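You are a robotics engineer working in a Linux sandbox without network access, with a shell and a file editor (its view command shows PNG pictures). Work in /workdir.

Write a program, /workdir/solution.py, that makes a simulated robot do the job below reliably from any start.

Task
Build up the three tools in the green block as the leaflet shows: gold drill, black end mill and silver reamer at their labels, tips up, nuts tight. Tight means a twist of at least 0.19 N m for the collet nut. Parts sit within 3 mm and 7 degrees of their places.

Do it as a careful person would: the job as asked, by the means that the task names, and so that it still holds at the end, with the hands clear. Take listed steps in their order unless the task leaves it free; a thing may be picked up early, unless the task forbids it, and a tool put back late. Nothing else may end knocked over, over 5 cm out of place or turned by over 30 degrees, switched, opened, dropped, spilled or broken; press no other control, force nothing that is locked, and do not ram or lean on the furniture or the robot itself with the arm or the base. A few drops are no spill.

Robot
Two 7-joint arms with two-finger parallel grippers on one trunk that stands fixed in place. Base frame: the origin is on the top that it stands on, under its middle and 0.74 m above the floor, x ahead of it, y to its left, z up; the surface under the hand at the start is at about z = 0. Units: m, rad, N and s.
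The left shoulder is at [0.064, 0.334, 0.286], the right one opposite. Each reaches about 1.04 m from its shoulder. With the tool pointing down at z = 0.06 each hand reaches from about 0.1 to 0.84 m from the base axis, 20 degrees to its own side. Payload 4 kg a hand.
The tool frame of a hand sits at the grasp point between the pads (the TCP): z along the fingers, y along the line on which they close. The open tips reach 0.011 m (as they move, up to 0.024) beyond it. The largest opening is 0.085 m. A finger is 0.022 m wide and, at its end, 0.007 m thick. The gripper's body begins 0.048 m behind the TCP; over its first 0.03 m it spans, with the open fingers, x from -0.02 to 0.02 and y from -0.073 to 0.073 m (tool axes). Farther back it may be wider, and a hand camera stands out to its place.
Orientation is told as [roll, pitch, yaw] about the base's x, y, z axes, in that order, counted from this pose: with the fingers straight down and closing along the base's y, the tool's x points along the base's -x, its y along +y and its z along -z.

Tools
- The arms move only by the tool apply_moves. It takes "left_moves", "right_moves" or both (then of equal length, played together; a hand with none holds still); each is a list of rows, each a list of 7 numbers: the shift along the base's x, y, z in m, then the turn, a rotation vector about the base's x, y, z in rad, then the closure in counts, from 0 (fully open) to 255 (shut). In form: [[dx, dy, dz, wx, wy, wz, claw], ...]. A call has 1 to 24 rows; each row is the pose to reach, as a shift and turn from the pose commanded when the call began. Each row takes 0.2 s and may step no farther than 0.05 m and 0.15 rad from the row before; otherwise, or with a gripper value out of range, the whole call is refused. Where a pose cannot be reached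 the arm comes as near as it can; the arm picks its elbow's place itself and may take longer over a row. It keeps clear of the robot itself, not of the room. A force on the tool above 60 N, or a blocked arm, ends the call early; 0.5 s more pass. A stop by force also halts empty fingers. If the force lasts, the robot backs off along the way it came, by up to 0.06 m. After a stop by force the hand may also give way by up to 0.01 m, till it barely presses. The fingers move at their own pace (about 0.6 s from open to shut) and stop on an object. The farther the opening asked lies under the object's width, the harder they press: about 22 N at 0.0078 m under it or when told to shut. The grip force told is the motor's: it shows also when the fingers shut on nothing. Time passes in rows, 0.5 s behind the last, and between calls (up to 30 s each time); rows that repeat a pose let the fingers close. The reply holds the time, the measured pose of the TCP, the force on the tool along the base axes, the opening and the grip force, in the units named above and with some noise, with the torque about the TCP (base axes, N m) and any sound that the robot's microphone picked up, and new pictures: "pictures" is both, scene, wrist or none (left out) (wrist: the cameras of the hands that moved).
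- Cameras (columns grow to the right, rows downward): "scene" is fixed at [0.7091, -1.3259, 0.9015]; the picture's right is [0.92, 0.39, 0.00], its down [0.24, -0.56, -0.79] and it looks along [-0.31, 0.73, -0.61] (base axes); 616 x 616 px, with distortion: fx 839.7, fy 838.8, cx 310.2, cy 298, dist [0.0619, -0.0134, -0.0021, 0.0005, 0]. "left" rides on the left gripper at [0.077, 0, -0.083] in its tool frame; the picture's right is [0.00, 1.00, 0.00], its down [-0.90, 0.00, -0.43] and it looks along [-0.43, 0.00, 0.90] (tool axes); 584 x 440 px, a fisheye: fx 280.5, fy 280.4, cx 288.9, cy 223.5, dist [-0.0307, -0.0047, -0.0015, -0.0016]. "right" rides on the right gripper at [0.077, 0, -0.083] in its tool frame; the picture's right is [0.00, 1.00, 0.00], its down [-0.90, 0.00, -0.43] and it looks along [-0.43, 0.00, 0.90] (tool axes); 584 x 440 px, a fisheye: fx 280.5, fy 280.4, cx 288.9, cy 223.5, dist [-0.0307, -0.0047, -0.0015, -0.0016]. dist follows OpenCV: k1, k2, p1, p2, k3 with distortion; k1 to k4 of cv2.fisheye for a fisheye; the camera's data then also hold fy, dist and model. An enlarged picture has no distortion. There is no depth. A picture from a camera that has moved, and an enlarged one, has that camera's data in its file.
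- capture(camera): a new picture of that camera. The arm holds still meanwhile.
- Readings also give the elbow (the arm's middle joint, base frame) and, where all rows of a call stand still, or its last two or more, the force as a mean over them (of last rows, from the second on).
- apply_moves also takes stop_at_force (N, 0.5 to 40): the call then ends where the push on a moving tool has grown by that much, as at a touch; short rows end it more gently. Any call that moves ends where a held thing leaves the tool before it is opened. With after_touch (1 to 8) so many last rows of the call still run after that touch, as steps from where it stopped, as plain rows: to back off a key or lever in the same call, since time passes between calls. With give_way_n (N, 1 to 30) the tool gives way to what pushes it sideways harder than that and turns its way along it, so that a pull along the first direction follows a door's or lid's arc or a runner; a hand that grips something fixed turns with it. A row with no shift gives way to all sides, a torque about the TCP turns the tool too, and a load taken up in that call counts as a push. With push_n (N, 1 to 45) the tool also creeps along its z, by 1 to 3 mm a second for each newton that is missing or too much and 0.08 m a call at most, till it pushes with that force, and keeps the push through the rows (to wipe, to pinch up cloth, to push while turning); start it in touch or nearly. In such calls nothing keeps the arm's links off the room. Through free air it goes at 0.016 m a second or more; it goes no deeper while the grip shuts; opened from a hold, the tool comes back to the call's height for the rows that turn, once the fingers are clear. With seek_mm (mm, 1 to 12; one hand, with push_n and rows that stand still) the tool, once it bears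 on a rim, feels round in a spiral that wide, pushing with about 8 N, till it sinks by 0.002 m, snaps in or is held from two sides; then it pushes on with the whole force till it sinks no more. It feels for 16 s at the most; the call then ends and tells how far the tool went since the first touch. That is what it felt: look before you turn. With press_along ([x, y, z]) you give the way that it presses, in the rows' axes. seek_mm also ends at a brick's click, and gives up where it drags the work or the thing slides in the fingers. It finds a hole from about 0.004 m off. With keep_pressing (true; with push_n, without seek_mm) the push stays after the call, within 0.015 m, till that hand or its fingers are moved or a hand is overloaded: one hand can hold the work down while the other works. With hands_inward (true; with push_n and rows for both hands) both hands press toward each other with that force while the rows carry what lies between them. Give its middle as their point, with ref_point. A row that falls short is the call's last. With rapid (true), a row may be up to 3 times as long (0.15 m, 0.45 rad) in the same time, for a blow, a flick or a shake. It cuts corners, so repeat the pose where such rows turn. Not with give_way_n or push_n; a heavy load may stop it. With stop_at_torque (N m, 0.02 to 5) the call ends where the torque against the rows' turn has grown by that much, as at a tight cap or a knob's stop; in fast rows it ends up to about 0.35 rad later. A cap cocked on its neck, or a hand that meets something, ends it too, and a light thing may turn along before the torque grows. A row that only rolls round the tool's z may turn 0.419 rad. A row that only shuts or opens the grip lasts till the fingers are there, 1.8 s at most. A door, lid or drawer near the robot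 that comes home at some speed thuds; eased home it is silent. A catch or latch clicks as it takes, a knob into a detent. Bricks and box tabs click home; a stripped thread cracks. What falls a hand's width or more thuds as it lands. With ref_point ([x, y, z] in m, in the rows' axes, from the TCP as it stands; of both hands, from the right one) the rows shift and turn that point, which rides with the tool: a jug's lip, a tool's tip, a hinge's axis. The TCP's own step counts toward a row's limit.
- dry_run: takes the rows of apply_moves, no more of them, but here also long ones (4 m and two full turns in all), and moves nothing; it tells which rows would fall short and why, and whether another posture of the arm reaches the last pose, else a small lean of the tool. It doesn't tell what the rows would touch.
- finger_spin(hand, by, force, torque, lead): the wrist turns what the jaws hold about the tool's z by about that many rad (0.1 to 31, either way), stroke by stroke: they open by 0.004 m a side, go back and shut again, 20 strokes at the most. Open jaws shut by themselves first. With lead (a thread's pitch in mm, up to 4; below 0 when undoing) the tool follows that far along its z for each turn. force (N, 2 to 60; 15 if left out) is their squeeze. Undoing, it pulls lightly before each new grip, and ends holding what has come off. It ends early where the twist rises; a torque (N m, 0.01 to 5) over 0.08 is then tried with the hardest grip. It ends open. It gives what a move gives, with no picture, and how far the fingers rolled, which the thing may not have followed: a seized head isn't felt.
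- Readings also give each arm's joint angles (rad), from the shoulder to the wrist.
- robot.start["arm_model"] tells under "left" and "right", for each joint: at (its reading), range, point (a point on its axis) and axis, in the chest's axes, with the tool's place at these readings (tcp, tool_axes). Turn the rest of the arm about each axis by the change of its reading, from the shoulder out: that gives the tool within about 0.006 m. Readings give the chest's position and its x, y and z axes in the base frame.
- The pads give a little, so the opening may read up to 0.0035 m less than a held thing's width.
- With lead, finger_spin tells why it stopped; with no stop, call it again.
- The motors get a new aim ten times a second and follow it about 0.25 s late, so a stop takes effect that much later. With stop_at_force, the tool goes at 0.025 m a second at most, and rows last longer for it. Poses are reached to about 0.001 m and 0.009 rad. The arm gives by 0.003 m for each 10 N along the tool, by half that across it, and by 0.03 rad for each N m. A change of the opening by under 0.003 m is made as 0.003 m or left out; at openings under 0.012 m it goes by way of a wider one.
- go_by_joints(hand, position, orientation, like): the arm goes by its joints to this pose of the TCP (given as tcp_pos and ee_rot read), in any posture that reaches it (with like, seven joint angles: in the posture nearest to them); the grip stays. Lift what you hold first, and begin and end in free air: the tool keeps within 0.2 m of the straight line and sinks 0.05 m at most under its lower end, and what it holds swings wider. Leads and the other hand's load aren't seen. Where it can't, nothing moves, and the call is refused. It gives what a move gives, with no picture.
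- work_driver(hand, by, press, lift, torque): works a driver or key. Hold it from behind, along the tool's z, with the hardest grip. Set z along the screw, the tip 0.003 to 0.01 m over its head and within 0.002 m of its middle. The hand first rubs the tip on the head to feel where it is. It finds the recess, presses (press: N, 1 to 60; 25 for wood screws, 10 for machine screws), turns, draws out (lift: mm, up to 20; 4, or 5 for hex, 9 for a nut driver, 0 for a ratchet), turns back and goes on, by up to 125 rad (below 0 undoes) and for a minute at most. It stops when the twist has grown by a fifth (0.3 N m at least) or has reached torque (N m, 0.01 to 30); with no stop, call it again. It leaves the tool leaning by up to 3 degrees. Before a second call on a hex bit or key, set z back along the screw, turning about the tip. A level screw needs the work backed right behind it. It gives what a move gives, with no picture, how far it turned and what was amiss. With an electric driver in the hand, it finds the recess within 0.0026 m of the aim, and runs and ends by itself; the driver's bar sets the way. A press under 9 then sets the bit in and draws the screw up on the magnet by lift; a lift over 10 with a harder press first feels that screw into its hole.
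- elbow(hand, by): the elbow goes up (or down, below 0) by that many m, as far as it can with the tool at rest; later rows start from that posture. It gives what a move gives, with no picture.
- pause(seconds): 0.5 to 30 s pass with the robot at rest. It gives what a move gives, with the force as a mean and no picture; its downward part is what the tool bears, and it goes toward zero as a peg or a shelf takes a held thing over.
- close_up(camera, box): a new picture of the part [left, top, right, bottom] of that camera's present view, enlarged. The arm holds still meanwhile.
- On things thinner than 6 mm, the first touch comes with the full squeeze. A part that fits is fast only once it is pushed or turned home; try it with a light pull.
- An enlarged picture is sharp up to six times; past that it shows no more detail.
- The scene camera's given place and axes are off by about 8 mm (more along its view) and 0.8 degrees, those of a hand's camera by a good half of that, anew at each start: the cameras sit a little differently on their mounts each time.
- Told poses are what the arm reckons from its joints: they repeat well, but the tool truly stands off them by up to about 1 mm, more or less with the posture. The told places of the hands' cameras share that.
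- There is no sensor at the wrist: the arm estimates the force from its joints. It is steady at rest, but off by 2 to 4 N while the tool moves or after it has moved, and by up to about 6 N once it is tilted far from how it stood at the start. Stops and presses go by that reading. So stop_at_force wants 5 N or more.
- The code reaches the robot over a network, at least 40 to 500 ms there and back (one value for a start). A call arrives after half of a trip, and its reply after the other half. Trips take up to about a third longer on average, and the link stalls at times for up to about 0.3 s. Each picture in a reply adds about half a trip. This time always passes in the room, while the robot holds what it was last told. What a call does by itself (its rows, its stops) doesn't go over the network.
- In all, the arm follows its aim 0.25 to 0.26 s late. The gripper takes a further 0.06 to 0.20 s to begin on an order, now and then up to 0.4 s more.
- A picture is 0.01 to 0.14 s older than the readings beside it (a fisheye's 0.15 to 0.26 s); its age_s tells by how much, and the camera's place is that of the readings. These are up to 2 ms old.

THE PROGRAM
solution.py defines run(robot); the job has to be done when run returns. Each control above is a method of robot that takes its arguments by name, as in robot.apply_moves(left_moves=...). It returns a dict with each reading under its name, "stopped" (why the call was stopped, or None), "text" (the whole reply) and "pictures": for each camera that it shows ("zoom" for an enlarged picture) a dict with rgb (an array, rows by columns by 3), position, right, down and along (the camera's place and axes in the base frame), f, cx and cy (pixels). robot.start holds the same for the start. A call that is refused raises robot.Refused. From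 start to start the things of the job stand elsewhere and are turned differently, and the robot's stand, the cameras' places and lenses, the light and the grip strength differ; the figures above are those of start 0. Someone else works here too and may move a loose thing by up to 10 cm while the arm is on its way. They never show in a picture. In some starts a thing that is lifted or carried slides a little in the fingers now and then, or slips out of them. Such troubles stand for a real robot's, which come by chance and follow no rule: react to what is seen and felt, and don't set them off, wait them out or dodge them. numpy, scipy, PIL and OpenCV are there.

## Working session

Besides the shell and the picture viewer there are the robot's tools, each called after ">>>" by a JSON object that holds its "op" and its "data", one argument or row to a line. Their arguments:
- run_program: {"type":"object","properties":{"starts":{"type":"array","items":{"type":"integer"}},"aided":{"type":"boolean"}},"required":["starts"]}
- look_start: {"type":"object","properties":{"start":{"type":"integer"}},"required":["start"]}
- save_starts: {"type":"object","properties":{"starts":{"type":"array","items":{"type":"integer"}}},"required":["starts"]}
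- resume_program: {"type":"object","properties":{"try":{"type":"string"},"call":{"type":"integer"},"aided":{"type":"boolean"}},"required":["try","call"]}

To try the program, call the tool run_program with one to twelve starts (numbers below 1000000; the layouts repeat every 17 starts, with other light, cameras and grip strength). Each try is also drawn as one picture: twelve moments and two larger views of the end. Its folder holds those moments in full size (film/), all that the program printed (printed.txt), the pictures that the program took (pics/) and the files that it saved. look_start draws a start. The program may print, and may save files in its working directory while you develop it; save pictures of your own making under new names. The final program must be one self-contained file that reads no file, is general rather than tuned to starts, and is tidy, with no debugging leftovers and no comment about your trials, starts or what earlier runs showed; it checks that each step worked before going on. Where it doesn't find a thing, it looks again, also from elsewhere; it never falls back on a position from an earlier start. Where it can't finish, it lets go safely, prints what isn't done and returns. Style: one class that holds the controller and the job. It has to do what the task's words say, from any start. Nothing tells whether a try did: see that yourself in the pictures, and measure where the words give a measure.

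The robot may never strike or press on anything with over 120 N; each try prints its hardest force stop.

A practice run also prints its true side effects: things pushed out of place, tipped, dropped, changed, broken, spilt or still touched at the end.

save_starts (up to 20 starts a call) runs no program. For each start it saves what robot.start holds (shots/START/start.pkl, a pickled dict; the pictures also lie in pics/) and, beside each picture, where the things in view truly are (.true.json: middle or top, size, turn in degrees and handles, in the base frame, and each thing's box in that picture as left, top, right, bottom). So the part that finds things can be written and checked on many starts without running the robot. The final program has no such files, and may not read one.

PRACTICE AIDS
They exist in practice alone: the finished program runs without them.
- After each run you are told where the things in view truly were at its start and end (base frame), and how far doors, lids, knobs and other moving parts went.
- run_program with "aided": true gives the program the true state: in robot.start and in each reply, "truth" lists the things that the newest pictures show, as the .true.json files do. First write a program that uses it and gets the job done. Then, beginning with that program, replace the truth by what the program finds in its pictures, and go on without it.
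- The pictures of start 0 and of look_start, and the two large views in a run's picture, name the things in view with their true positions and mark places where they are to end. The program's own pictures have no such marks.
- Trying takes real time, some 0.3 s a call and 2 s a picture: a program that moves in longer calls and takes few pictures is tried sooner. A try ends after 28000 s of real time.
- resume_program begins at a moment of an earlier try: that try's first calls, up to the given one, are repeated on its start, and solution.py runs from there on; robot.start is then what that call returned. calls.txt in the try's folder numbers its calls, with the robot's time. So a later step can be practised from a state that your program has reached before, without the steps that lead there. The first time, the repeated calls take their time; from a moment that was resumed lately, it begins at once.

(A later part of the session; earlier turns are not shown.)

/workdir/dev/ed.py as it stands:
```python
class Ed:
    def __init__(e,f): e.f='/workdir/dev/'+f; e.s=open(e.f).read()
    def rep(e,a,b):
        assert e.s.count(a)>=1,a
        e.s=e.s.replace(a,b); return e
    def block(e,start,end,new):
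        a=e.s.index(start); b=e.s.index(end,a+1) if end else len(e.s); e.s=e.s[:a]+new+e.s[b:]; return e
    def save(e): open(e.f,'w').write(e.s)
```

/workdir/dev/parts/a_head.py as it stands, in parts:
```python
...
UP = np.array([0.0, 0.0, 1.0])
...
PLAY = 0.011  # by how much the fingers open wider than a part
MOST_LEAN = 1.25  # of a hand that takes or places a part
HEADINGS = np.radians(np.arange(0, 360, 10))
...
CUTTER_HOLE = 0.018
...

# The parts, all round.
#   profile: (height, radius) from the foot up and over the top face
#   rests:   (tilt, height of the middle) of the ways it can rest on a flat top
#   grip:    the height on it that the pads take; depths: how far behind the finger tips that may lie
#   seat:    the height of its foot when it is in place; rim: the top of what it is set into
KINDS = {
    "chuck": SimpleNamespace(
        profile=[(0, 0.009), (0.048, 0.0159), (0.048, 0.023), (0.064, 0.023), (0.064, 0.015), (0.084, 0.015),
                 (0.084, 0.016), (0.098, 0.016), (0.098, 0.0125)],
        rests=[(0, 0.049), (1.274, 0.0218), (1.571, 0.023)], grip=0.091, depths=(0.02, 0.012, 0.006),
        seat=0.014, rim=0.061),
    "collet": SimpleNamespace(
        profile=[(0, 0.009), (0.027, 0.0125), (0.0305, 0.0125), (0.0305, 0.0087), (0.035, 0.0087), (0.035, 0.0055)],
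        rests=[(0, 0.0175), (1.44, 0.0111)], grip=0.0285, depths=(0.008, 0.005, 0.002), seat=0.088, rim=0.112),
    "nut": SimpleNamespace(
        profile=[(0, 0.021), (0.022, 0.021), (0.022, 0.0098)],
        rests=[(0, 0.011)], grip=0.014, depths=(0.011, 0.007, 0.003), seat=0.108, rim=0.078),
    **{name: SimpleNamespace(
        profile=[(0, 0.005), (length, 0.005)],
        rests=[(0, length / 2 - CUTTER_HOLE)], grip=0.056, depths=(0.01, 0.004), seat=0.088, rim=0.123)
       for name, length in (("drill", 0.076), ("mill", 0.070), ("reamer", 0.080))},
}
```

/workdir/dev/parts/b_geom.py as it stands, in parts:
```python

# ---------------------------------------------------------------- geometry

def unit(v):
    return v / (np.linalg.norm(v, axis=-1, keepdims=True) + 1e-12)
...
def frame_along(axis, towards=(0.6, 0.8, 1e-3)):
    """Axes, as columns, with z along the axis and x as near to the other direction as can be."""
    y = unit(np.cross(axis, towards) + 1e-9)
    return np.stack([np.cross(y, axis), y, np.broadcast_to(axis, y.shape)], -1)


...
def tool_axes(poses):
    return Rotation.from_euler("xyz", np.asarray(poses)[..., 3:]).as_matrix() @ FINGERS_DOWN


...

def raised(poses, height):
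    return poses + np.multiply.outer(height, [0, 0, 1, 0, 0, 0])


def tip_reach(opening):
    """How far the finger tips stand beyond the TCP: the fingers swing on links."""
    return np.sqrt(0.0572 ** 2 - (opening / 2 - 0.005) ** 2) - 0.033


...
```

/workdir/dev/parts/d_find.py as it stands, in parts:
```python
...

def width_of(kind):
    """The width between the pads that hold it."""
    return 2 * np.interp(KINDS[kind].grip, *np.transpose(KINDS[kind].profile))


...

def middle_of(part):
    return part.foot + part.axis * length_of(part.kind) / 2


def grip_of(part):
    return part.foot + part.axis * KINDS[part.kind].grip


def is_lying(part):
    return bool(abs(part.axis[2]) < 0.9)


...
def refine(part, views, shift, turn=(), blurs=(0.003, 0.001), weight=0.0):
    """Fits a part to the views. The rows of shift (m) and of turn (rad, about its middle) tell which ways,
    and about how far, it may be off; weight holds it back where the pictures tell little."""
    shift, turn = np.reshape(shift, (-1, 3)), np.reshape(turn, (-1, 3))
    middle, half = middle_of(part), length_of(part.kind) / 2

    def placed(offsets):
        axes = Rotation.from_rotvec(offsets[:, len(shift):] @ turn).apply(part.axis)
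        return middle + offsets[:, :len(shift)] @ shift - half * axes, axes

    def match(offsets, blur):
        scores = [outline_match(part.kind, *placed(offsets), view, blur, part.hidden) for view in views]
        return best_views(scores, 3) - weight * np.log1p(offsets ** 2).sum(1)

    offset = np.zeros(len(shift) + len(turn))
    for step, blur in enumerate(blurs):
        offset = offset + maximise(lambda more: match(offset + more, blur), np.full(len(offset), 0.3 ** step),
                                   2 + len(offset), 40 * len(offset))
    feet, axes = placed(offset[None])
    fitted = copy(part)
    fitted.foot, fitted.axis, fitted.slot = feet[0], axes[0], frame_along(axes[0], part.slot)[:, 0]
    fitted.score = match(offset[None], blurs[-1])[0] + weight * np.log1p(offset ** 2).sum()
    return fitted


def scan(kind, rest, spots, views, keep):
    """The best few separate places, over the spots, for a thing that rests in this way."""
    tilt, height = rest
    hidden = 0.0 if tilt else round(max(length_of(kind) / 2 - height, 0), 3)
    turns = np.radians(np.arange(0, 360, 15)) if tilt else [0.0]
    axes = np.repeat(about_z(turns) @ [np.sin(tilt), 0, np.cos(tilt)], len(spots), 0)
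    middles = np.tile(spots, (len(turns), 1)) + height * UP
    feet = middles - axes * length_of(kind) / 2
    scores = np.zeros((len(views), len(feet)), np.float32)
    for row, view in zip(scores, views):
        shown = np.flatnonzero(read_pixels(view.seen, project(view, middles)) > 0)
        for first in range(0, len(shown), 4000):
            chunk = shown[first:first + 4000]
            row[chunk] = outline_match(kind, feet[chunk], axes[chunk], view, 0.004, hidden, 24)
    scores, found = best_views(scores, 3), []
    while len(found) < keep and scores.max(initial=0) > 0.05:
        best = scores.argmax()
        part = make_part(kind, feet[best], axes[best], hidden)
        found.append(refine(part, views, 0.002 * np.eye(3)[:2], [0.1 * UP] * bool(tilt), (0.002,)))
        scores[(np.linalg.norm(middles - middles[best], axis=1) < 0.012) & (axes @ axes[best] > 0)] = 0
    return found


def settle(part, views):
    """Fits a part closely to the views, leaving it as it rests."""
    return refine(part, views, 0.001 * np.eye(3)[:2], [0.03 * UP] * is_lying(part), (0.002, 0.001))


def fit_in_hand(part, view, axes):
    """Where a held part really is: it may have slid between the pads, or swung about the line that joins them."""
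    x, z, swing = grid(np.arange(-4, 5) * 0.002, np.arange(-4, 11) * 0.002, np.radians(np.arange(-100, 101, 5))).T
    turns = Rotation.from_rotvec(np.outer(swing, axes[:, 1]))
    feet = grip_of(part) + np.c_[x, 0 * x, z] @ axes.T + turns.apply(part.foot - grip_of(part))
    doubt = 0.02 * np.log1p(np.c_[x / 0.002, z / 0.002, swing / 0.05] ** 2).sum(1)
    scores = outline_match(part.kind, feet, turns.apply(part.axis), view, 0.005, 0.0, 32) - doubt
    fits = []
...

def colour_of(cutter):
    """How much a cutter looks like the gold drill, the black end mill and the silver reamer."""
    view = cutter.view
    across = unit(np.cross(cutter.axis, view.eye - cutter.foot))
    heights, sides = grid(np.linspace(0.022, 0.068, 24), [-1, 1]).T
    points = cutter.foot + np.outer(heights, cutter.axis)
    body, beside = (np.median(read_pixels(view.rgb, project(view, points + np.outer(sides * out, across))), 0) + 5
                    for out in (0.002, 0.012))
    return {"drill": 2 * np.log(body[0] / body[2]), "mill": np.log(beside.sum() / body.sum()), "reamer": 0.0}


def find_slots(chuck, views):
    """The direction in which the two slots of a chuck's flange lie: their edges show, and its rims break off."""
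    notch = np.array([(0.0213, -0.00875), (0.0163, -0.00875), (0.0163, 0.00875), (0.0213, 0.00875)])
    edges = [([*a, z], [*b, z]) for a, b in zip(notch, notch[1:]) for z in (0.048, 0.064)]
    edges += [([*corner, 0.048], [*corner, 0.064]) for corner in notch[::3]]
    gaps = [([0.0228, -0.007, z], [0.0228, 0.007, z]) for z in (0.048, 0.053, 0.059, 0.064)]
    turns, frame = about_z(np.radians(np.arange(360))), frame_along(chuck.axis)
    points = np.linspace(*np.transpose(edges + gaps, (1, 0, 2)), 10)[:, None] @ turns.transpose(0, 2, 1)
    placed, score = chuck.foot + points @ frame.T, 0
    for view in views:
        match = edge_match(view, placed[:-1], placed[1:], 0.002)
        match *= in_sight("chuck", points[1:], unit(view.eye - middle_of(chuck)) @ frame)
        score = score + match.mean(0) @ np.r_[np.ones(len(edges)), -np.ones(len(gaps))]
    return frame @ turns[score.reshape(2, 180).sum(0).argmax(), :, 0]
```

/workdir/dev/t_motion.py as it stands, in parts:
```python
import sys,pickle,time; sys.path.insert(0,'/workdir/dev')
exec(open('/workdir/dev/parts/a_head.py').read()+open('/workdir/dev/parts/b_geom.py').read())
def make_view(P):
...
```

```bash
cd /workdir/dev; cp -r parts /tmp/parts_bak1; python3 - <<'E'
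from ed import Ed
e=Ed('parts/a_head.py')
e.block("# The parts, all round.","\n\n# ---------------------------------------------------------------- geometry",'''# The parts, all round.
#   profile: (height, radius) from the foot up and over the top face
#   rests:   (tilt, height of the middle) of the ways it can rest on a flat top
#   grips:   the height on it that the pads take when it stands, and when it lies
#   depths:  how far behind the finger tips that height may lie
#   seat:    the height of its foot when it is in place; rim: the top of what it is set into
KINDS = {
    "chuck": SimpleNamespace(
        profile=[(0, 0.009), (0.048, 0.0159), (0.048, 0.023), (0.064, 0.023), (0.064, 0.015), (0.084, 0.015),
                 (0.084, 0.016), (0.098, 0.016), (0.098, 0.0125)],
        rests=[(0, 0.049), (1.274, 0.0218), (1.571, 0.023)], grips=(0.091, 0.056), depths=(0.02, 0.015, 0.011, 0.006),
        seat=0.014, rim=0.061),
    "collet": SimpleNamespace(
        profile=[(0, 0.009), (0.027, 0.0125), (0.0305, 0.0125), (0.0305, 0.0087), (0.035, 0.0087), (0.035, 0.0055)],
        rests=[(0, 0.0175), (1.44, 0.0111)], grips=(0.0285, 0.0285), depths=(0.008, 0.005, 0.002),
        seat=0.088, rim=0.112),
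    "nut": SimpleNamespace(
        profile=[(0, 0.0165), (0, 0.021), (0.022, 0.021), (0.022, 0.0098)],
        rests=[(0, 0.011), (1.571, 0.021), (3.141, 0.011)], grips=(0.014, 0.011), depths=(0.011, 0.007, 0.003, 0),
        seat=0.108, rim=0.078),
    **{name: SimpleNamespace(
        profile=[(0, 0.005), (length, 0.005)],
        rests=[(0, length / 2 - CUTTER_HOLE), (1.571, 0.005)], grips=(0.056, 0.056),
        depths=(0.01, 0.0035, -0.0015, -0.004, -0.006), seat=0.088, rim=0.123)
       for name, length in (("drill", 0.076), ("mill", 0.070), ("reamer", 0.080))},
}
''')
e.rep('''MOST_LEAN =''','''SLIDE = 0.013  # by how much a part may sink between the pads
MOST_LEAN =''')
e.save()
e=Ed('parts/b_geom.py')
e.block("def raised(","def tip_reach",'''def raised(poses, height):
    """Poses that are so much higher, by the way that runs along the pads."""
    across = tool_axes(poses)[..., 1]
    way = (UP - across * across[..., 2:]) / (1 - across[..., 2:] ** 2)
    return poses + np.asarray(height)[..., None] * np.concatenate([way, 0 * way], -1)


''').save()
e=Ed('parts/d_find.py')
e.block("def width_of(","def middle_of(",'''def width_of(part):
    """The width between the pads that hold it."""
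    return 2 * np.interp(part.grip, *np.transpose(KINDS[part.kind].profile))


def make_part(kind, foot, axis=UP, hidden=0.0):
    """A round thing; hidden is the length of it that stands in a hole."""
    part = SimpleNamespace(kind=kind, foot=np.array(foot, float), axis=np.array(axis, float), hidden=hidden, score=0.0)
    part.grip = KINDS[kind].grips[is_lying(part)]
    return part


def moved(part, turn, shift):
    part = copy(part)
    part.foot, part.axis = turn @ part.foot + shift, turn @ part.axis
    return part


''')
e.rep("part.foot + part.axis * KINDS[part.kind].grip","part.foot + part.axis * part.grip")
e.rep("bool(abs(part.axis[2]) < 0.9)","bool(part.axis[2] < 0.9)")
e.rep("    fitted.foot, fitted.axis, fitted.slot = feet[0], axes[0], frame_along(axes[0], part.slot)[:, 0]\n","    fitted.foot, fitted.axis = feet[0], axes[0]\n")
e.rep("turns = np.radians(np.arange(0, 360, 15)) if tilt else [0.0]","turns = np.radians(np.arange(0, 360, 15)) if 0 < tilt < 3 else [0.0]")
e.block("def settle(","def colour_of",'''def settle(part, views):
    """Fits a part closely to the views. It is left as it rests, unless it lies and there is more than one view:
    then it may also lean on something."""
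    part = refine(part, views, 0.001 * np.eye(3)[:2], [0.03 * UP] * is_lying(part), (0.002, 0.001))
    if is_lying(part) and len(views) > 1:
        leaning = refine(part, views, 0.003 * np.eye(3), 0.12 * frame_along(part.axis).T[:2], (0.005, 0.002, 0.001))
        if leaning.score > part.score + 0.05:
            return leaning
    return part


''')
e.rep('''def colour_of(cutter):
    """How much a cutter looks like the gold drill, the black end mill and the silver reamer."""
    view = cutter.view
''','''def colour_of(cutter, view):
    """How much a cutter looks like the gold drill, the black end mill and the silver reamer."""
''')
e.block("\n\ndef find_slots",None,"")
e.save()
E
tail -22 parts/d_find.py
```

```text
    across = unit(np.cross(cutter.axis, view.eye - cutter.foot))
    heights, sides = grid(np.linspace(0.022, 0.068, 24), [-1, 1]).T
    points = cutter.foot + np.outer(heights, cutter.axis)
    body, beside = (np.median(read_pixels(view.rgb, project(view, points + np.outer(sides * out, across))), 0) + 5
                    for out in (0.002, 0.012))
    return {"drill": 2 * np.log(body[0] / body[2]), "mill": np.log(beside.sum() / body.sum()), "reamer": 0.0}


def find_slots(chuck, views):
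    """The direction in which the two slots of a chuck's flange lie: their edges show, and its rims break off."""
    notch = np.array([(0.0213, -0.00875), (0.0163, -0.00875), (0.0163, 0.00875), (0.0213, 0.00875)])
    edges = [([*a, z], [*b, z]) for a, b in zip(notch, notch[1:]) for z in (0.048, 0.064)]
    edges += [([*corner, 0.048], [*corner, 0.064]) for corner in notch[::3]]
    gaps = [([0.0228, -0.007, z], [0.0228, 0.007, z]) for z in (0.048, 0.053, 0.059, 0.064)]
    turns, frame = about_z(np.radians(np.arange(360))), frame_along(chuck.axis)
    points = np.linspace(*np.transpose(edges + gaps, (1, 0, 2)), 10)[:, None] @ turns.transpose(0, 2, 1)
    placed, score = chuck.foot + points @ frame.T, 0
    for view in views:
        match = edge_match(view, placed[:-1], placed[1:], 0.002)
        match *= in_sight("chuck", points[1:], unit(view.eye - middle_of(chuck)) @ frame)
        score = score + match.mean(0) @ np.r_[np.ones(len(edges)), -np.ones(len(gaps))]
    return frame @ turns[score.reshape(2, 180).sum(0).argmax(), :, 0]Traceback (most recent call last):
  File "<stdin>", line 3, in <module>
  File "/workdir/dev/ed.py", line 7, in block
    a=e.s.index(start); b=e.s.index(end,a+1) if end else len(e.s); e.s=e.s[:a]+new+e.s[b:]; return e
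                          ~~~~~~~~~^^^^^^^^^
ValueError: substring not found
```

```bash
cd /workdir/dev; python3 - <<'E'
from ed import Ed
e=Ed('parts/a_head.py')
e.block("# The parts, all round.",None,'''# The parts, all round.
#   profile: (height, radius) from the foot up and over the top face
#   rests:   (tilt, height of the middle) of the ways it can rest on a flat top
#   grips:   the height on it that the pads take when it stands, and when it lies
#   depths:  how far behind the finger tips that height may lie
#   seat:    the height of its foot when it is in place; rim: the top of what it is set into
KINDS = {
    "chuck": SimpleNamespace(
        profile=[(0, 0.009), (0.048, 0.0159), (0.048, 0.023), (0.064, 0.023), (0.064, 0.015), (0.084, 0.015),
                 (0.084, 0.016), (0.098, 0.016), (0.098, 0.0125)],
        rests=[(0, 0.049), (1.274, 0.0218), (1.571, 0.023)], grips=(0.091, 0.056), depths=(0.02, 0.015, 0.011, 0.006),
        seat=0.014, rim=0.061),
    "collet": SimpleNamespace(
        profile=[(0, 0.009), (0.027, 0.0125), (0.0305, 0.0125), (0.0305, 0.0087), (0.035, 0.0087), (0.035, 0.0055)],
        rests=[(0, 0.0175), (1.44, 0.0111)], grips=(0.0285, 0.0285), depths=(0.008, 0.005, 0.002),
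        seat=0.088, rim=0.112),
    "nut": SimpleNamespace(
        profile=[(0, 0.0165), (0, 0.021), (0.022, 0.021), (0.022, 0.0098)],
        rests=[(0, 0.011), (1.571, 0.021), (3.141, 0.011)], grips=(0.014, 0.011), depths=(0.011, 0.007, 0.003, 0),
        seat=0.108, rim=0.078),
    **{name: SimpleNamespace(
        profile=[(0, 0.005), (length, 0.005)],
        rests=[(0, length / 2 - CUTTER_HOLE), (1.571, 0.005)], grips=(0.056, 0.056),
        depths=(0.01, 0.0035, -0.0015, -0.004, -0.006), seat=0.088, rim=0.123)
       for name, length in (("drill", 0.076), ("mill", 0.070), ("reamer", 0.080))},
}
''')
e.rep('''MOST_LEAN =''','''SLIDE = 0.013  # by how much a part may sink between the pads
MOST_LEAN =''')
e.save()
e=Ed('parts/b_geom.py')
e.block("def raised(","def tip_reach",'''def raised(poses, height):
    """Poses that are so much higher, by the way that runs along the pads."""
    across = tool_axes(poses)[..., 1]
    way = (UP - across * across[..., 2:]) / (1 - across[..., 2:] ** 2)
    return poses + np.asarray(height)[..., None] * np.concatenate([way, 0 * way], -1)


''').save()
e=Ed('parts/d_find.py')
e.block("def width_of(","def middle_of(",'''def width_of(part):
    """The width between the pads that hold it."""
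    return 2 * np.interp(part.grip, *np.transpose(KINDS[part.kind].profile))


def make_part(kind, foot, axis=UP, hidden=0.0):
    """A round thing; hidden is the length of it that stands in a hole."""
    part = SimpleNamespace(kind=kind, foot=np.array(foot, float), axis=np.array(axis, float), hidden=hidden, score=0.0)
    part.grip = KINDS[kind].grips[is_lying(part)]
    return part


def moved(part, turn, shift):
    part = copy(part)
    part.foot, part.axis = turn @ part.foot + shift, turn @ part.axis
    return part


''')
e.rep("part.foot + part.axis * KINDS[part.kind].grip","part.foot + part.axis * part.grip")
e.rep("bool(abs(part.axis[2]) < 0.9)","bool(part.axis[2] < 0.9)")
e.rep("    fitted.foot, fitted.axis, fitted.slot = feet[0], axes[0], frame_along(axes[0], part.slot)[:, 0]\n","    fitted.foot, fitted.axis = feet[0], axes[0]\n")
e.rep("turns = np.radians(np.arange(0, 360, 15)) if tilt else [0.0]","turns = np.radians(np.arange(0, 360, 15)) if 0 < tilt < 3 else [0.0]")
e.block("def settle(","def colour_of",'''def settle(part, views):
    """Fits a part closely to the views. It is left as it rests, unless it lies and there is more than one view:
    then it may also lean on something."""
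    part = refine(part, views, 0.001 * np.eye(3)[:2], [0.03 * UP] * is_lying(part), (0.002, 0.001))
    if is_lying(part) and len(views) > 1:
        leaning = refine(part, views, 0.003 * np.eye(3), 0.12 * frame_along(part.axis).T[:2], (0.005, 0.002, 0.001))
        if leaning.score > part.score + 0.05:
            return leaning
    return part


''')
e.rep('''def colour_of(cutter):
    """How much a cutter looks like the gold drill, the black end mill and the silver reamer."""
    view = cutter.view
''','''def colour_of(cutter, view):
    """How much a cutter looks like the gold drill, the black end mill and the silver reamer."""
''')
e.block("\n\ndef find_slots",None,"")
e.save()
E
tail -8 parts/d_find.py; head -8 parts/b_geom.py; sed -n 110,140p ../runs/024_start4/log.txt | cut -c1-260
```

```text
def colour_of(cutter, view):
    """How much a cutter looks like the gold drill, the black end mill and the silver reamer."""
    across = unit(np.cross(cutter.axis, view.eye - cutter.foot))
    heights, sides = grid(np.linspace(0.022, 0.068, 24), [-1, 1]).T
    points = cutter.foot + np.outer(heights, cutter.axis)
    body, beside = (np.median(read_pixels(view.rgb, project(view, points + np.outer(sides * out, across))), 0) + 5
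                    for out in (0.002, 0.012))
    return {"drill": 2 * np.log(body[0] / body[2]), "mill": np.log(beside.sum() / body.sum()), "reamer": 0.0}


# ---------------------------------------------------------------- geometry

def unit(v):
    return v / (np.linalg.norm(v, axis=-1, keepdims=True) + 1e-12)


[110 217s 329r] dead chuck mid [ 0.1937 -0.238   0.1755] tilt 0.1 score 0.35 ERR [-0.3 -1.   0.5] true tilt 0 slot err -1
[111 219s 331r]     apply 3  [ 0.1941 -0.2364  0.2216] [ 0.    -0.358 -2.185] F [-0.2 -1.4 -5.7] Tz -0.18 w 0.0311 25.0 q [ 0.65  0.05 -0.09  2.18  0.08  1.25  0.17] 
[112 226s 341r]     apply 24 {'stop_at_force': 7} [ 0.1939 -0.237   0.1144] [-0.005 -0.351 -2.176] F [ 1.  -0.2 -2.7] Tz -0.2 w 0.0311 24.6 q [ 0.72  0.3  -0.02  2.38  0.11  0.81  0.13] stopped in row 22 (right hand): the force on the tool changed by as much a
[113 227s 343r]     apply 2  [ 0.1939 -0.237   0.1144] [-0.005 -0.351 -2.176] F [ 0.6 -0.4  1.2] Tz -0.12 w 0.0432 0.0 q [ 0.72  0.3  -0.02  2.38  0.11  0.8   0.13] 
[114 230s 345r]     apply 10  [ 0.1946 -0.2372  0.2218] [ 0.007 -0.358 -2.191] F [ 0.8 -1.  -2.1] Tz -0.16 w 0.0432 0.0 q [ 0.71  0.05 -0.04  2.19  0.08  1.25  0.16] 
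[115 230s 347r] sight chuck mid [ 0.1933 -0.2372  0.0641] tilt 0.0 score 0.67 ERR [-0.7 -0.2  1.1] true tilt 0 slot err -82 foot 0.0151 axis off [0. 0. 0.]
[115 230s 347r] ===== install ['chuck', 0.095]
[115 230s 347r] take chuck mid [ 0.1442 -0.3553  0.023 ] tilt 90.0 score 0.51 ERR [-1.8 -1.3  0. ] true tilt 90 socket 0.095
[115 230s 347r] seen chuck mid [ 0.1931 -0.2375  0.0711] tilt 0.0 score 0.35 ERR [-0.9 -0.5  8.1] true tilt 0 slot err -16
[115 230s 347r] take chuck mid [ 0.1442 -0.3553  0.023 ] tilt 90.0 score 0.51 ERR [-1.8 -1.3  0. ] true tilt 90 socket None
[116 234s 350r]     go_by 0 off 0.4 dq 0.00 [ 0.1895 -0.3438  0.1802] [-0.398 -0.352 -2.199] F [ 0.1 -0.8  0.5] Tz -0.06 w 0.0432 0.1 q [-0.02  0.22  0.    2.26  0.04  1.18  0.87] 
[117 234s 351r] REFUSED go_by_joints it found no way there; nothing moved
[117 234s 351r] seen chuck mid [ 0.1931 -0.2375  0.0711] tilt 0.0 score 0.35 ERR [-0.9 -0.5  8.1] true tilt 0 slot err -16
[117 234s 351r] take collet mid [ 0.1732 -0.3761  0.0175] tilt 0.0 score 0.52 ERR [-0.8 -0.1 -0.5] true tilt 0 socket None
[118 235s 352r]     apply 2  [ 0.1897 -0.3443  0.1803] [-0.398 -0.352 -2.197] F [-0.3 -0.8  0. ] Tz -0.04 w 0.036 0.1 q [-0.02  0.22  0.    2.26  0.04  1.18  0.87] 
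[119 239s 355r]     go_by 0 off 0.5 dq 0.02 [ 0.1797 -0.3812  0.14  ] [ 0.    -0.523  2.498] F [ 0.  -0.8 -0.4] Tz -0.08 w 0.036 0.1 q [-0.52  0.32  0.02  2.33 -0.07  1.02 -0.05] 
[122 241s 359r]     apply 3  [ 0.18   -0.3799  0.14  ] [ 0.    -0.522  2.501] F [ 0.7 -1.9 -0.4] Tz -0.1 w 0.036 0.0 q [-0.52  0.32  0.02  2.33 -0.07  1.02 -0.05] 
[122 241s 359r] hover collet mid [ 0.173  -0.3757  0.0175] tilt 0.0 score 0.48 ERR [-1.   0.3 -0.5] true tilt 0
[123 245s 362r]     apply 17 {'stop_at_force': 9} [ 0.1784 -0.3806  0.0421] [ 0.    -0.523  2.501] F [-0.1 -1.3  0.7] Tz 0.02 w 0.036 0.2 q [-0.53  0.64  0.01  2.41 -0.1   0.62 -0.  ] 
[124 247s 363r]     apply 2  [ 0.1784 -0.3808  0.0424] [ 0.    -0.524  2.491] F [-0.2 -1.8  0.7] Tz -0.1 w 0.0248 24.9 q [-0.53  0.64  0.01  2.41 -0.1   0.62 -0.  ] 
[125 250s 366r]     apply 11  [ 0.1785 -0.3807  0.1694] [-0.002 -0.524  2.492] F [-0.2 -2.8 -2.9] Tz -0.17 w 0.0248 25.1 q [-0.51  0.24  0.04  2.29 -0.06  1.13 -0.06] 
[125 250s 366r] seen collet mid [ 0.173  -0.3757  0.0175] tilt 0.0 score 0.48 ERR [-1.   0.3 -0.5] true tilt 0
[125 250s 366r] taken [ 0.1784 -0.3808  0.0424  0.     -0.524   2.491 ] held [0.0148 0.     0.0404] [-0.5003 -0.     -0.8658]
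[126 250s 368r] held collet mid [ 0.1718 -0.3756  0.144 ] tilt 0.2 score 0.36 ERR [-2.2  1.4 -0. ] true tilt 0 dfoot [-0.7  0.2  1. ] daxis [ 0.003 -0.003 -0.002] True
[126 250s 368r] dead collet mid [ 0.1727 -0.3762  0.1445] tilt 0.1 score 0.48 ERR [-1.3  0.8  0.5] true tilt 0
[126 250s 368r] PRINT Once more: there is no room to put the collet down.
[127 251s 370r]     apply 1  [ 0.1785 -0.3807  0.1693] [-0.002 -0.524  2.492] F [-0.1 -2.9 -2.9] Tz -0.18 w 0.0248 25.1 q [-0.51  0.24  0.04  2.29 -0.06  1.13 -0.06] 
[127 251s 370r] PRINT Once more: there is no room to put the collet down.
[128 252s 371r]     apply 1  [ 0.1785 -0.3807  0.1693] [-0.002 -0.524  2.492] F [-0.4 -2.8 -3. ] Tz -0.18 w 0.0248 24.5 q [-0.51  0.24  0.04  2.29 -0.06  1.13 -0.06] 
[128 252s 371r] PRINT Once more: there is no room to put the collet down.
[129 253s 372r]     apply 1  [ 0.1785 -0.3807  0.1693] [-0.002 -0.524  2.492] F [-0.2 -2.9 -2.8] Tz -0.17 w 0.0248 24.6 q [-0.51  0.24  0.04  2.29 -0.06  1.13 -0.06] 
```

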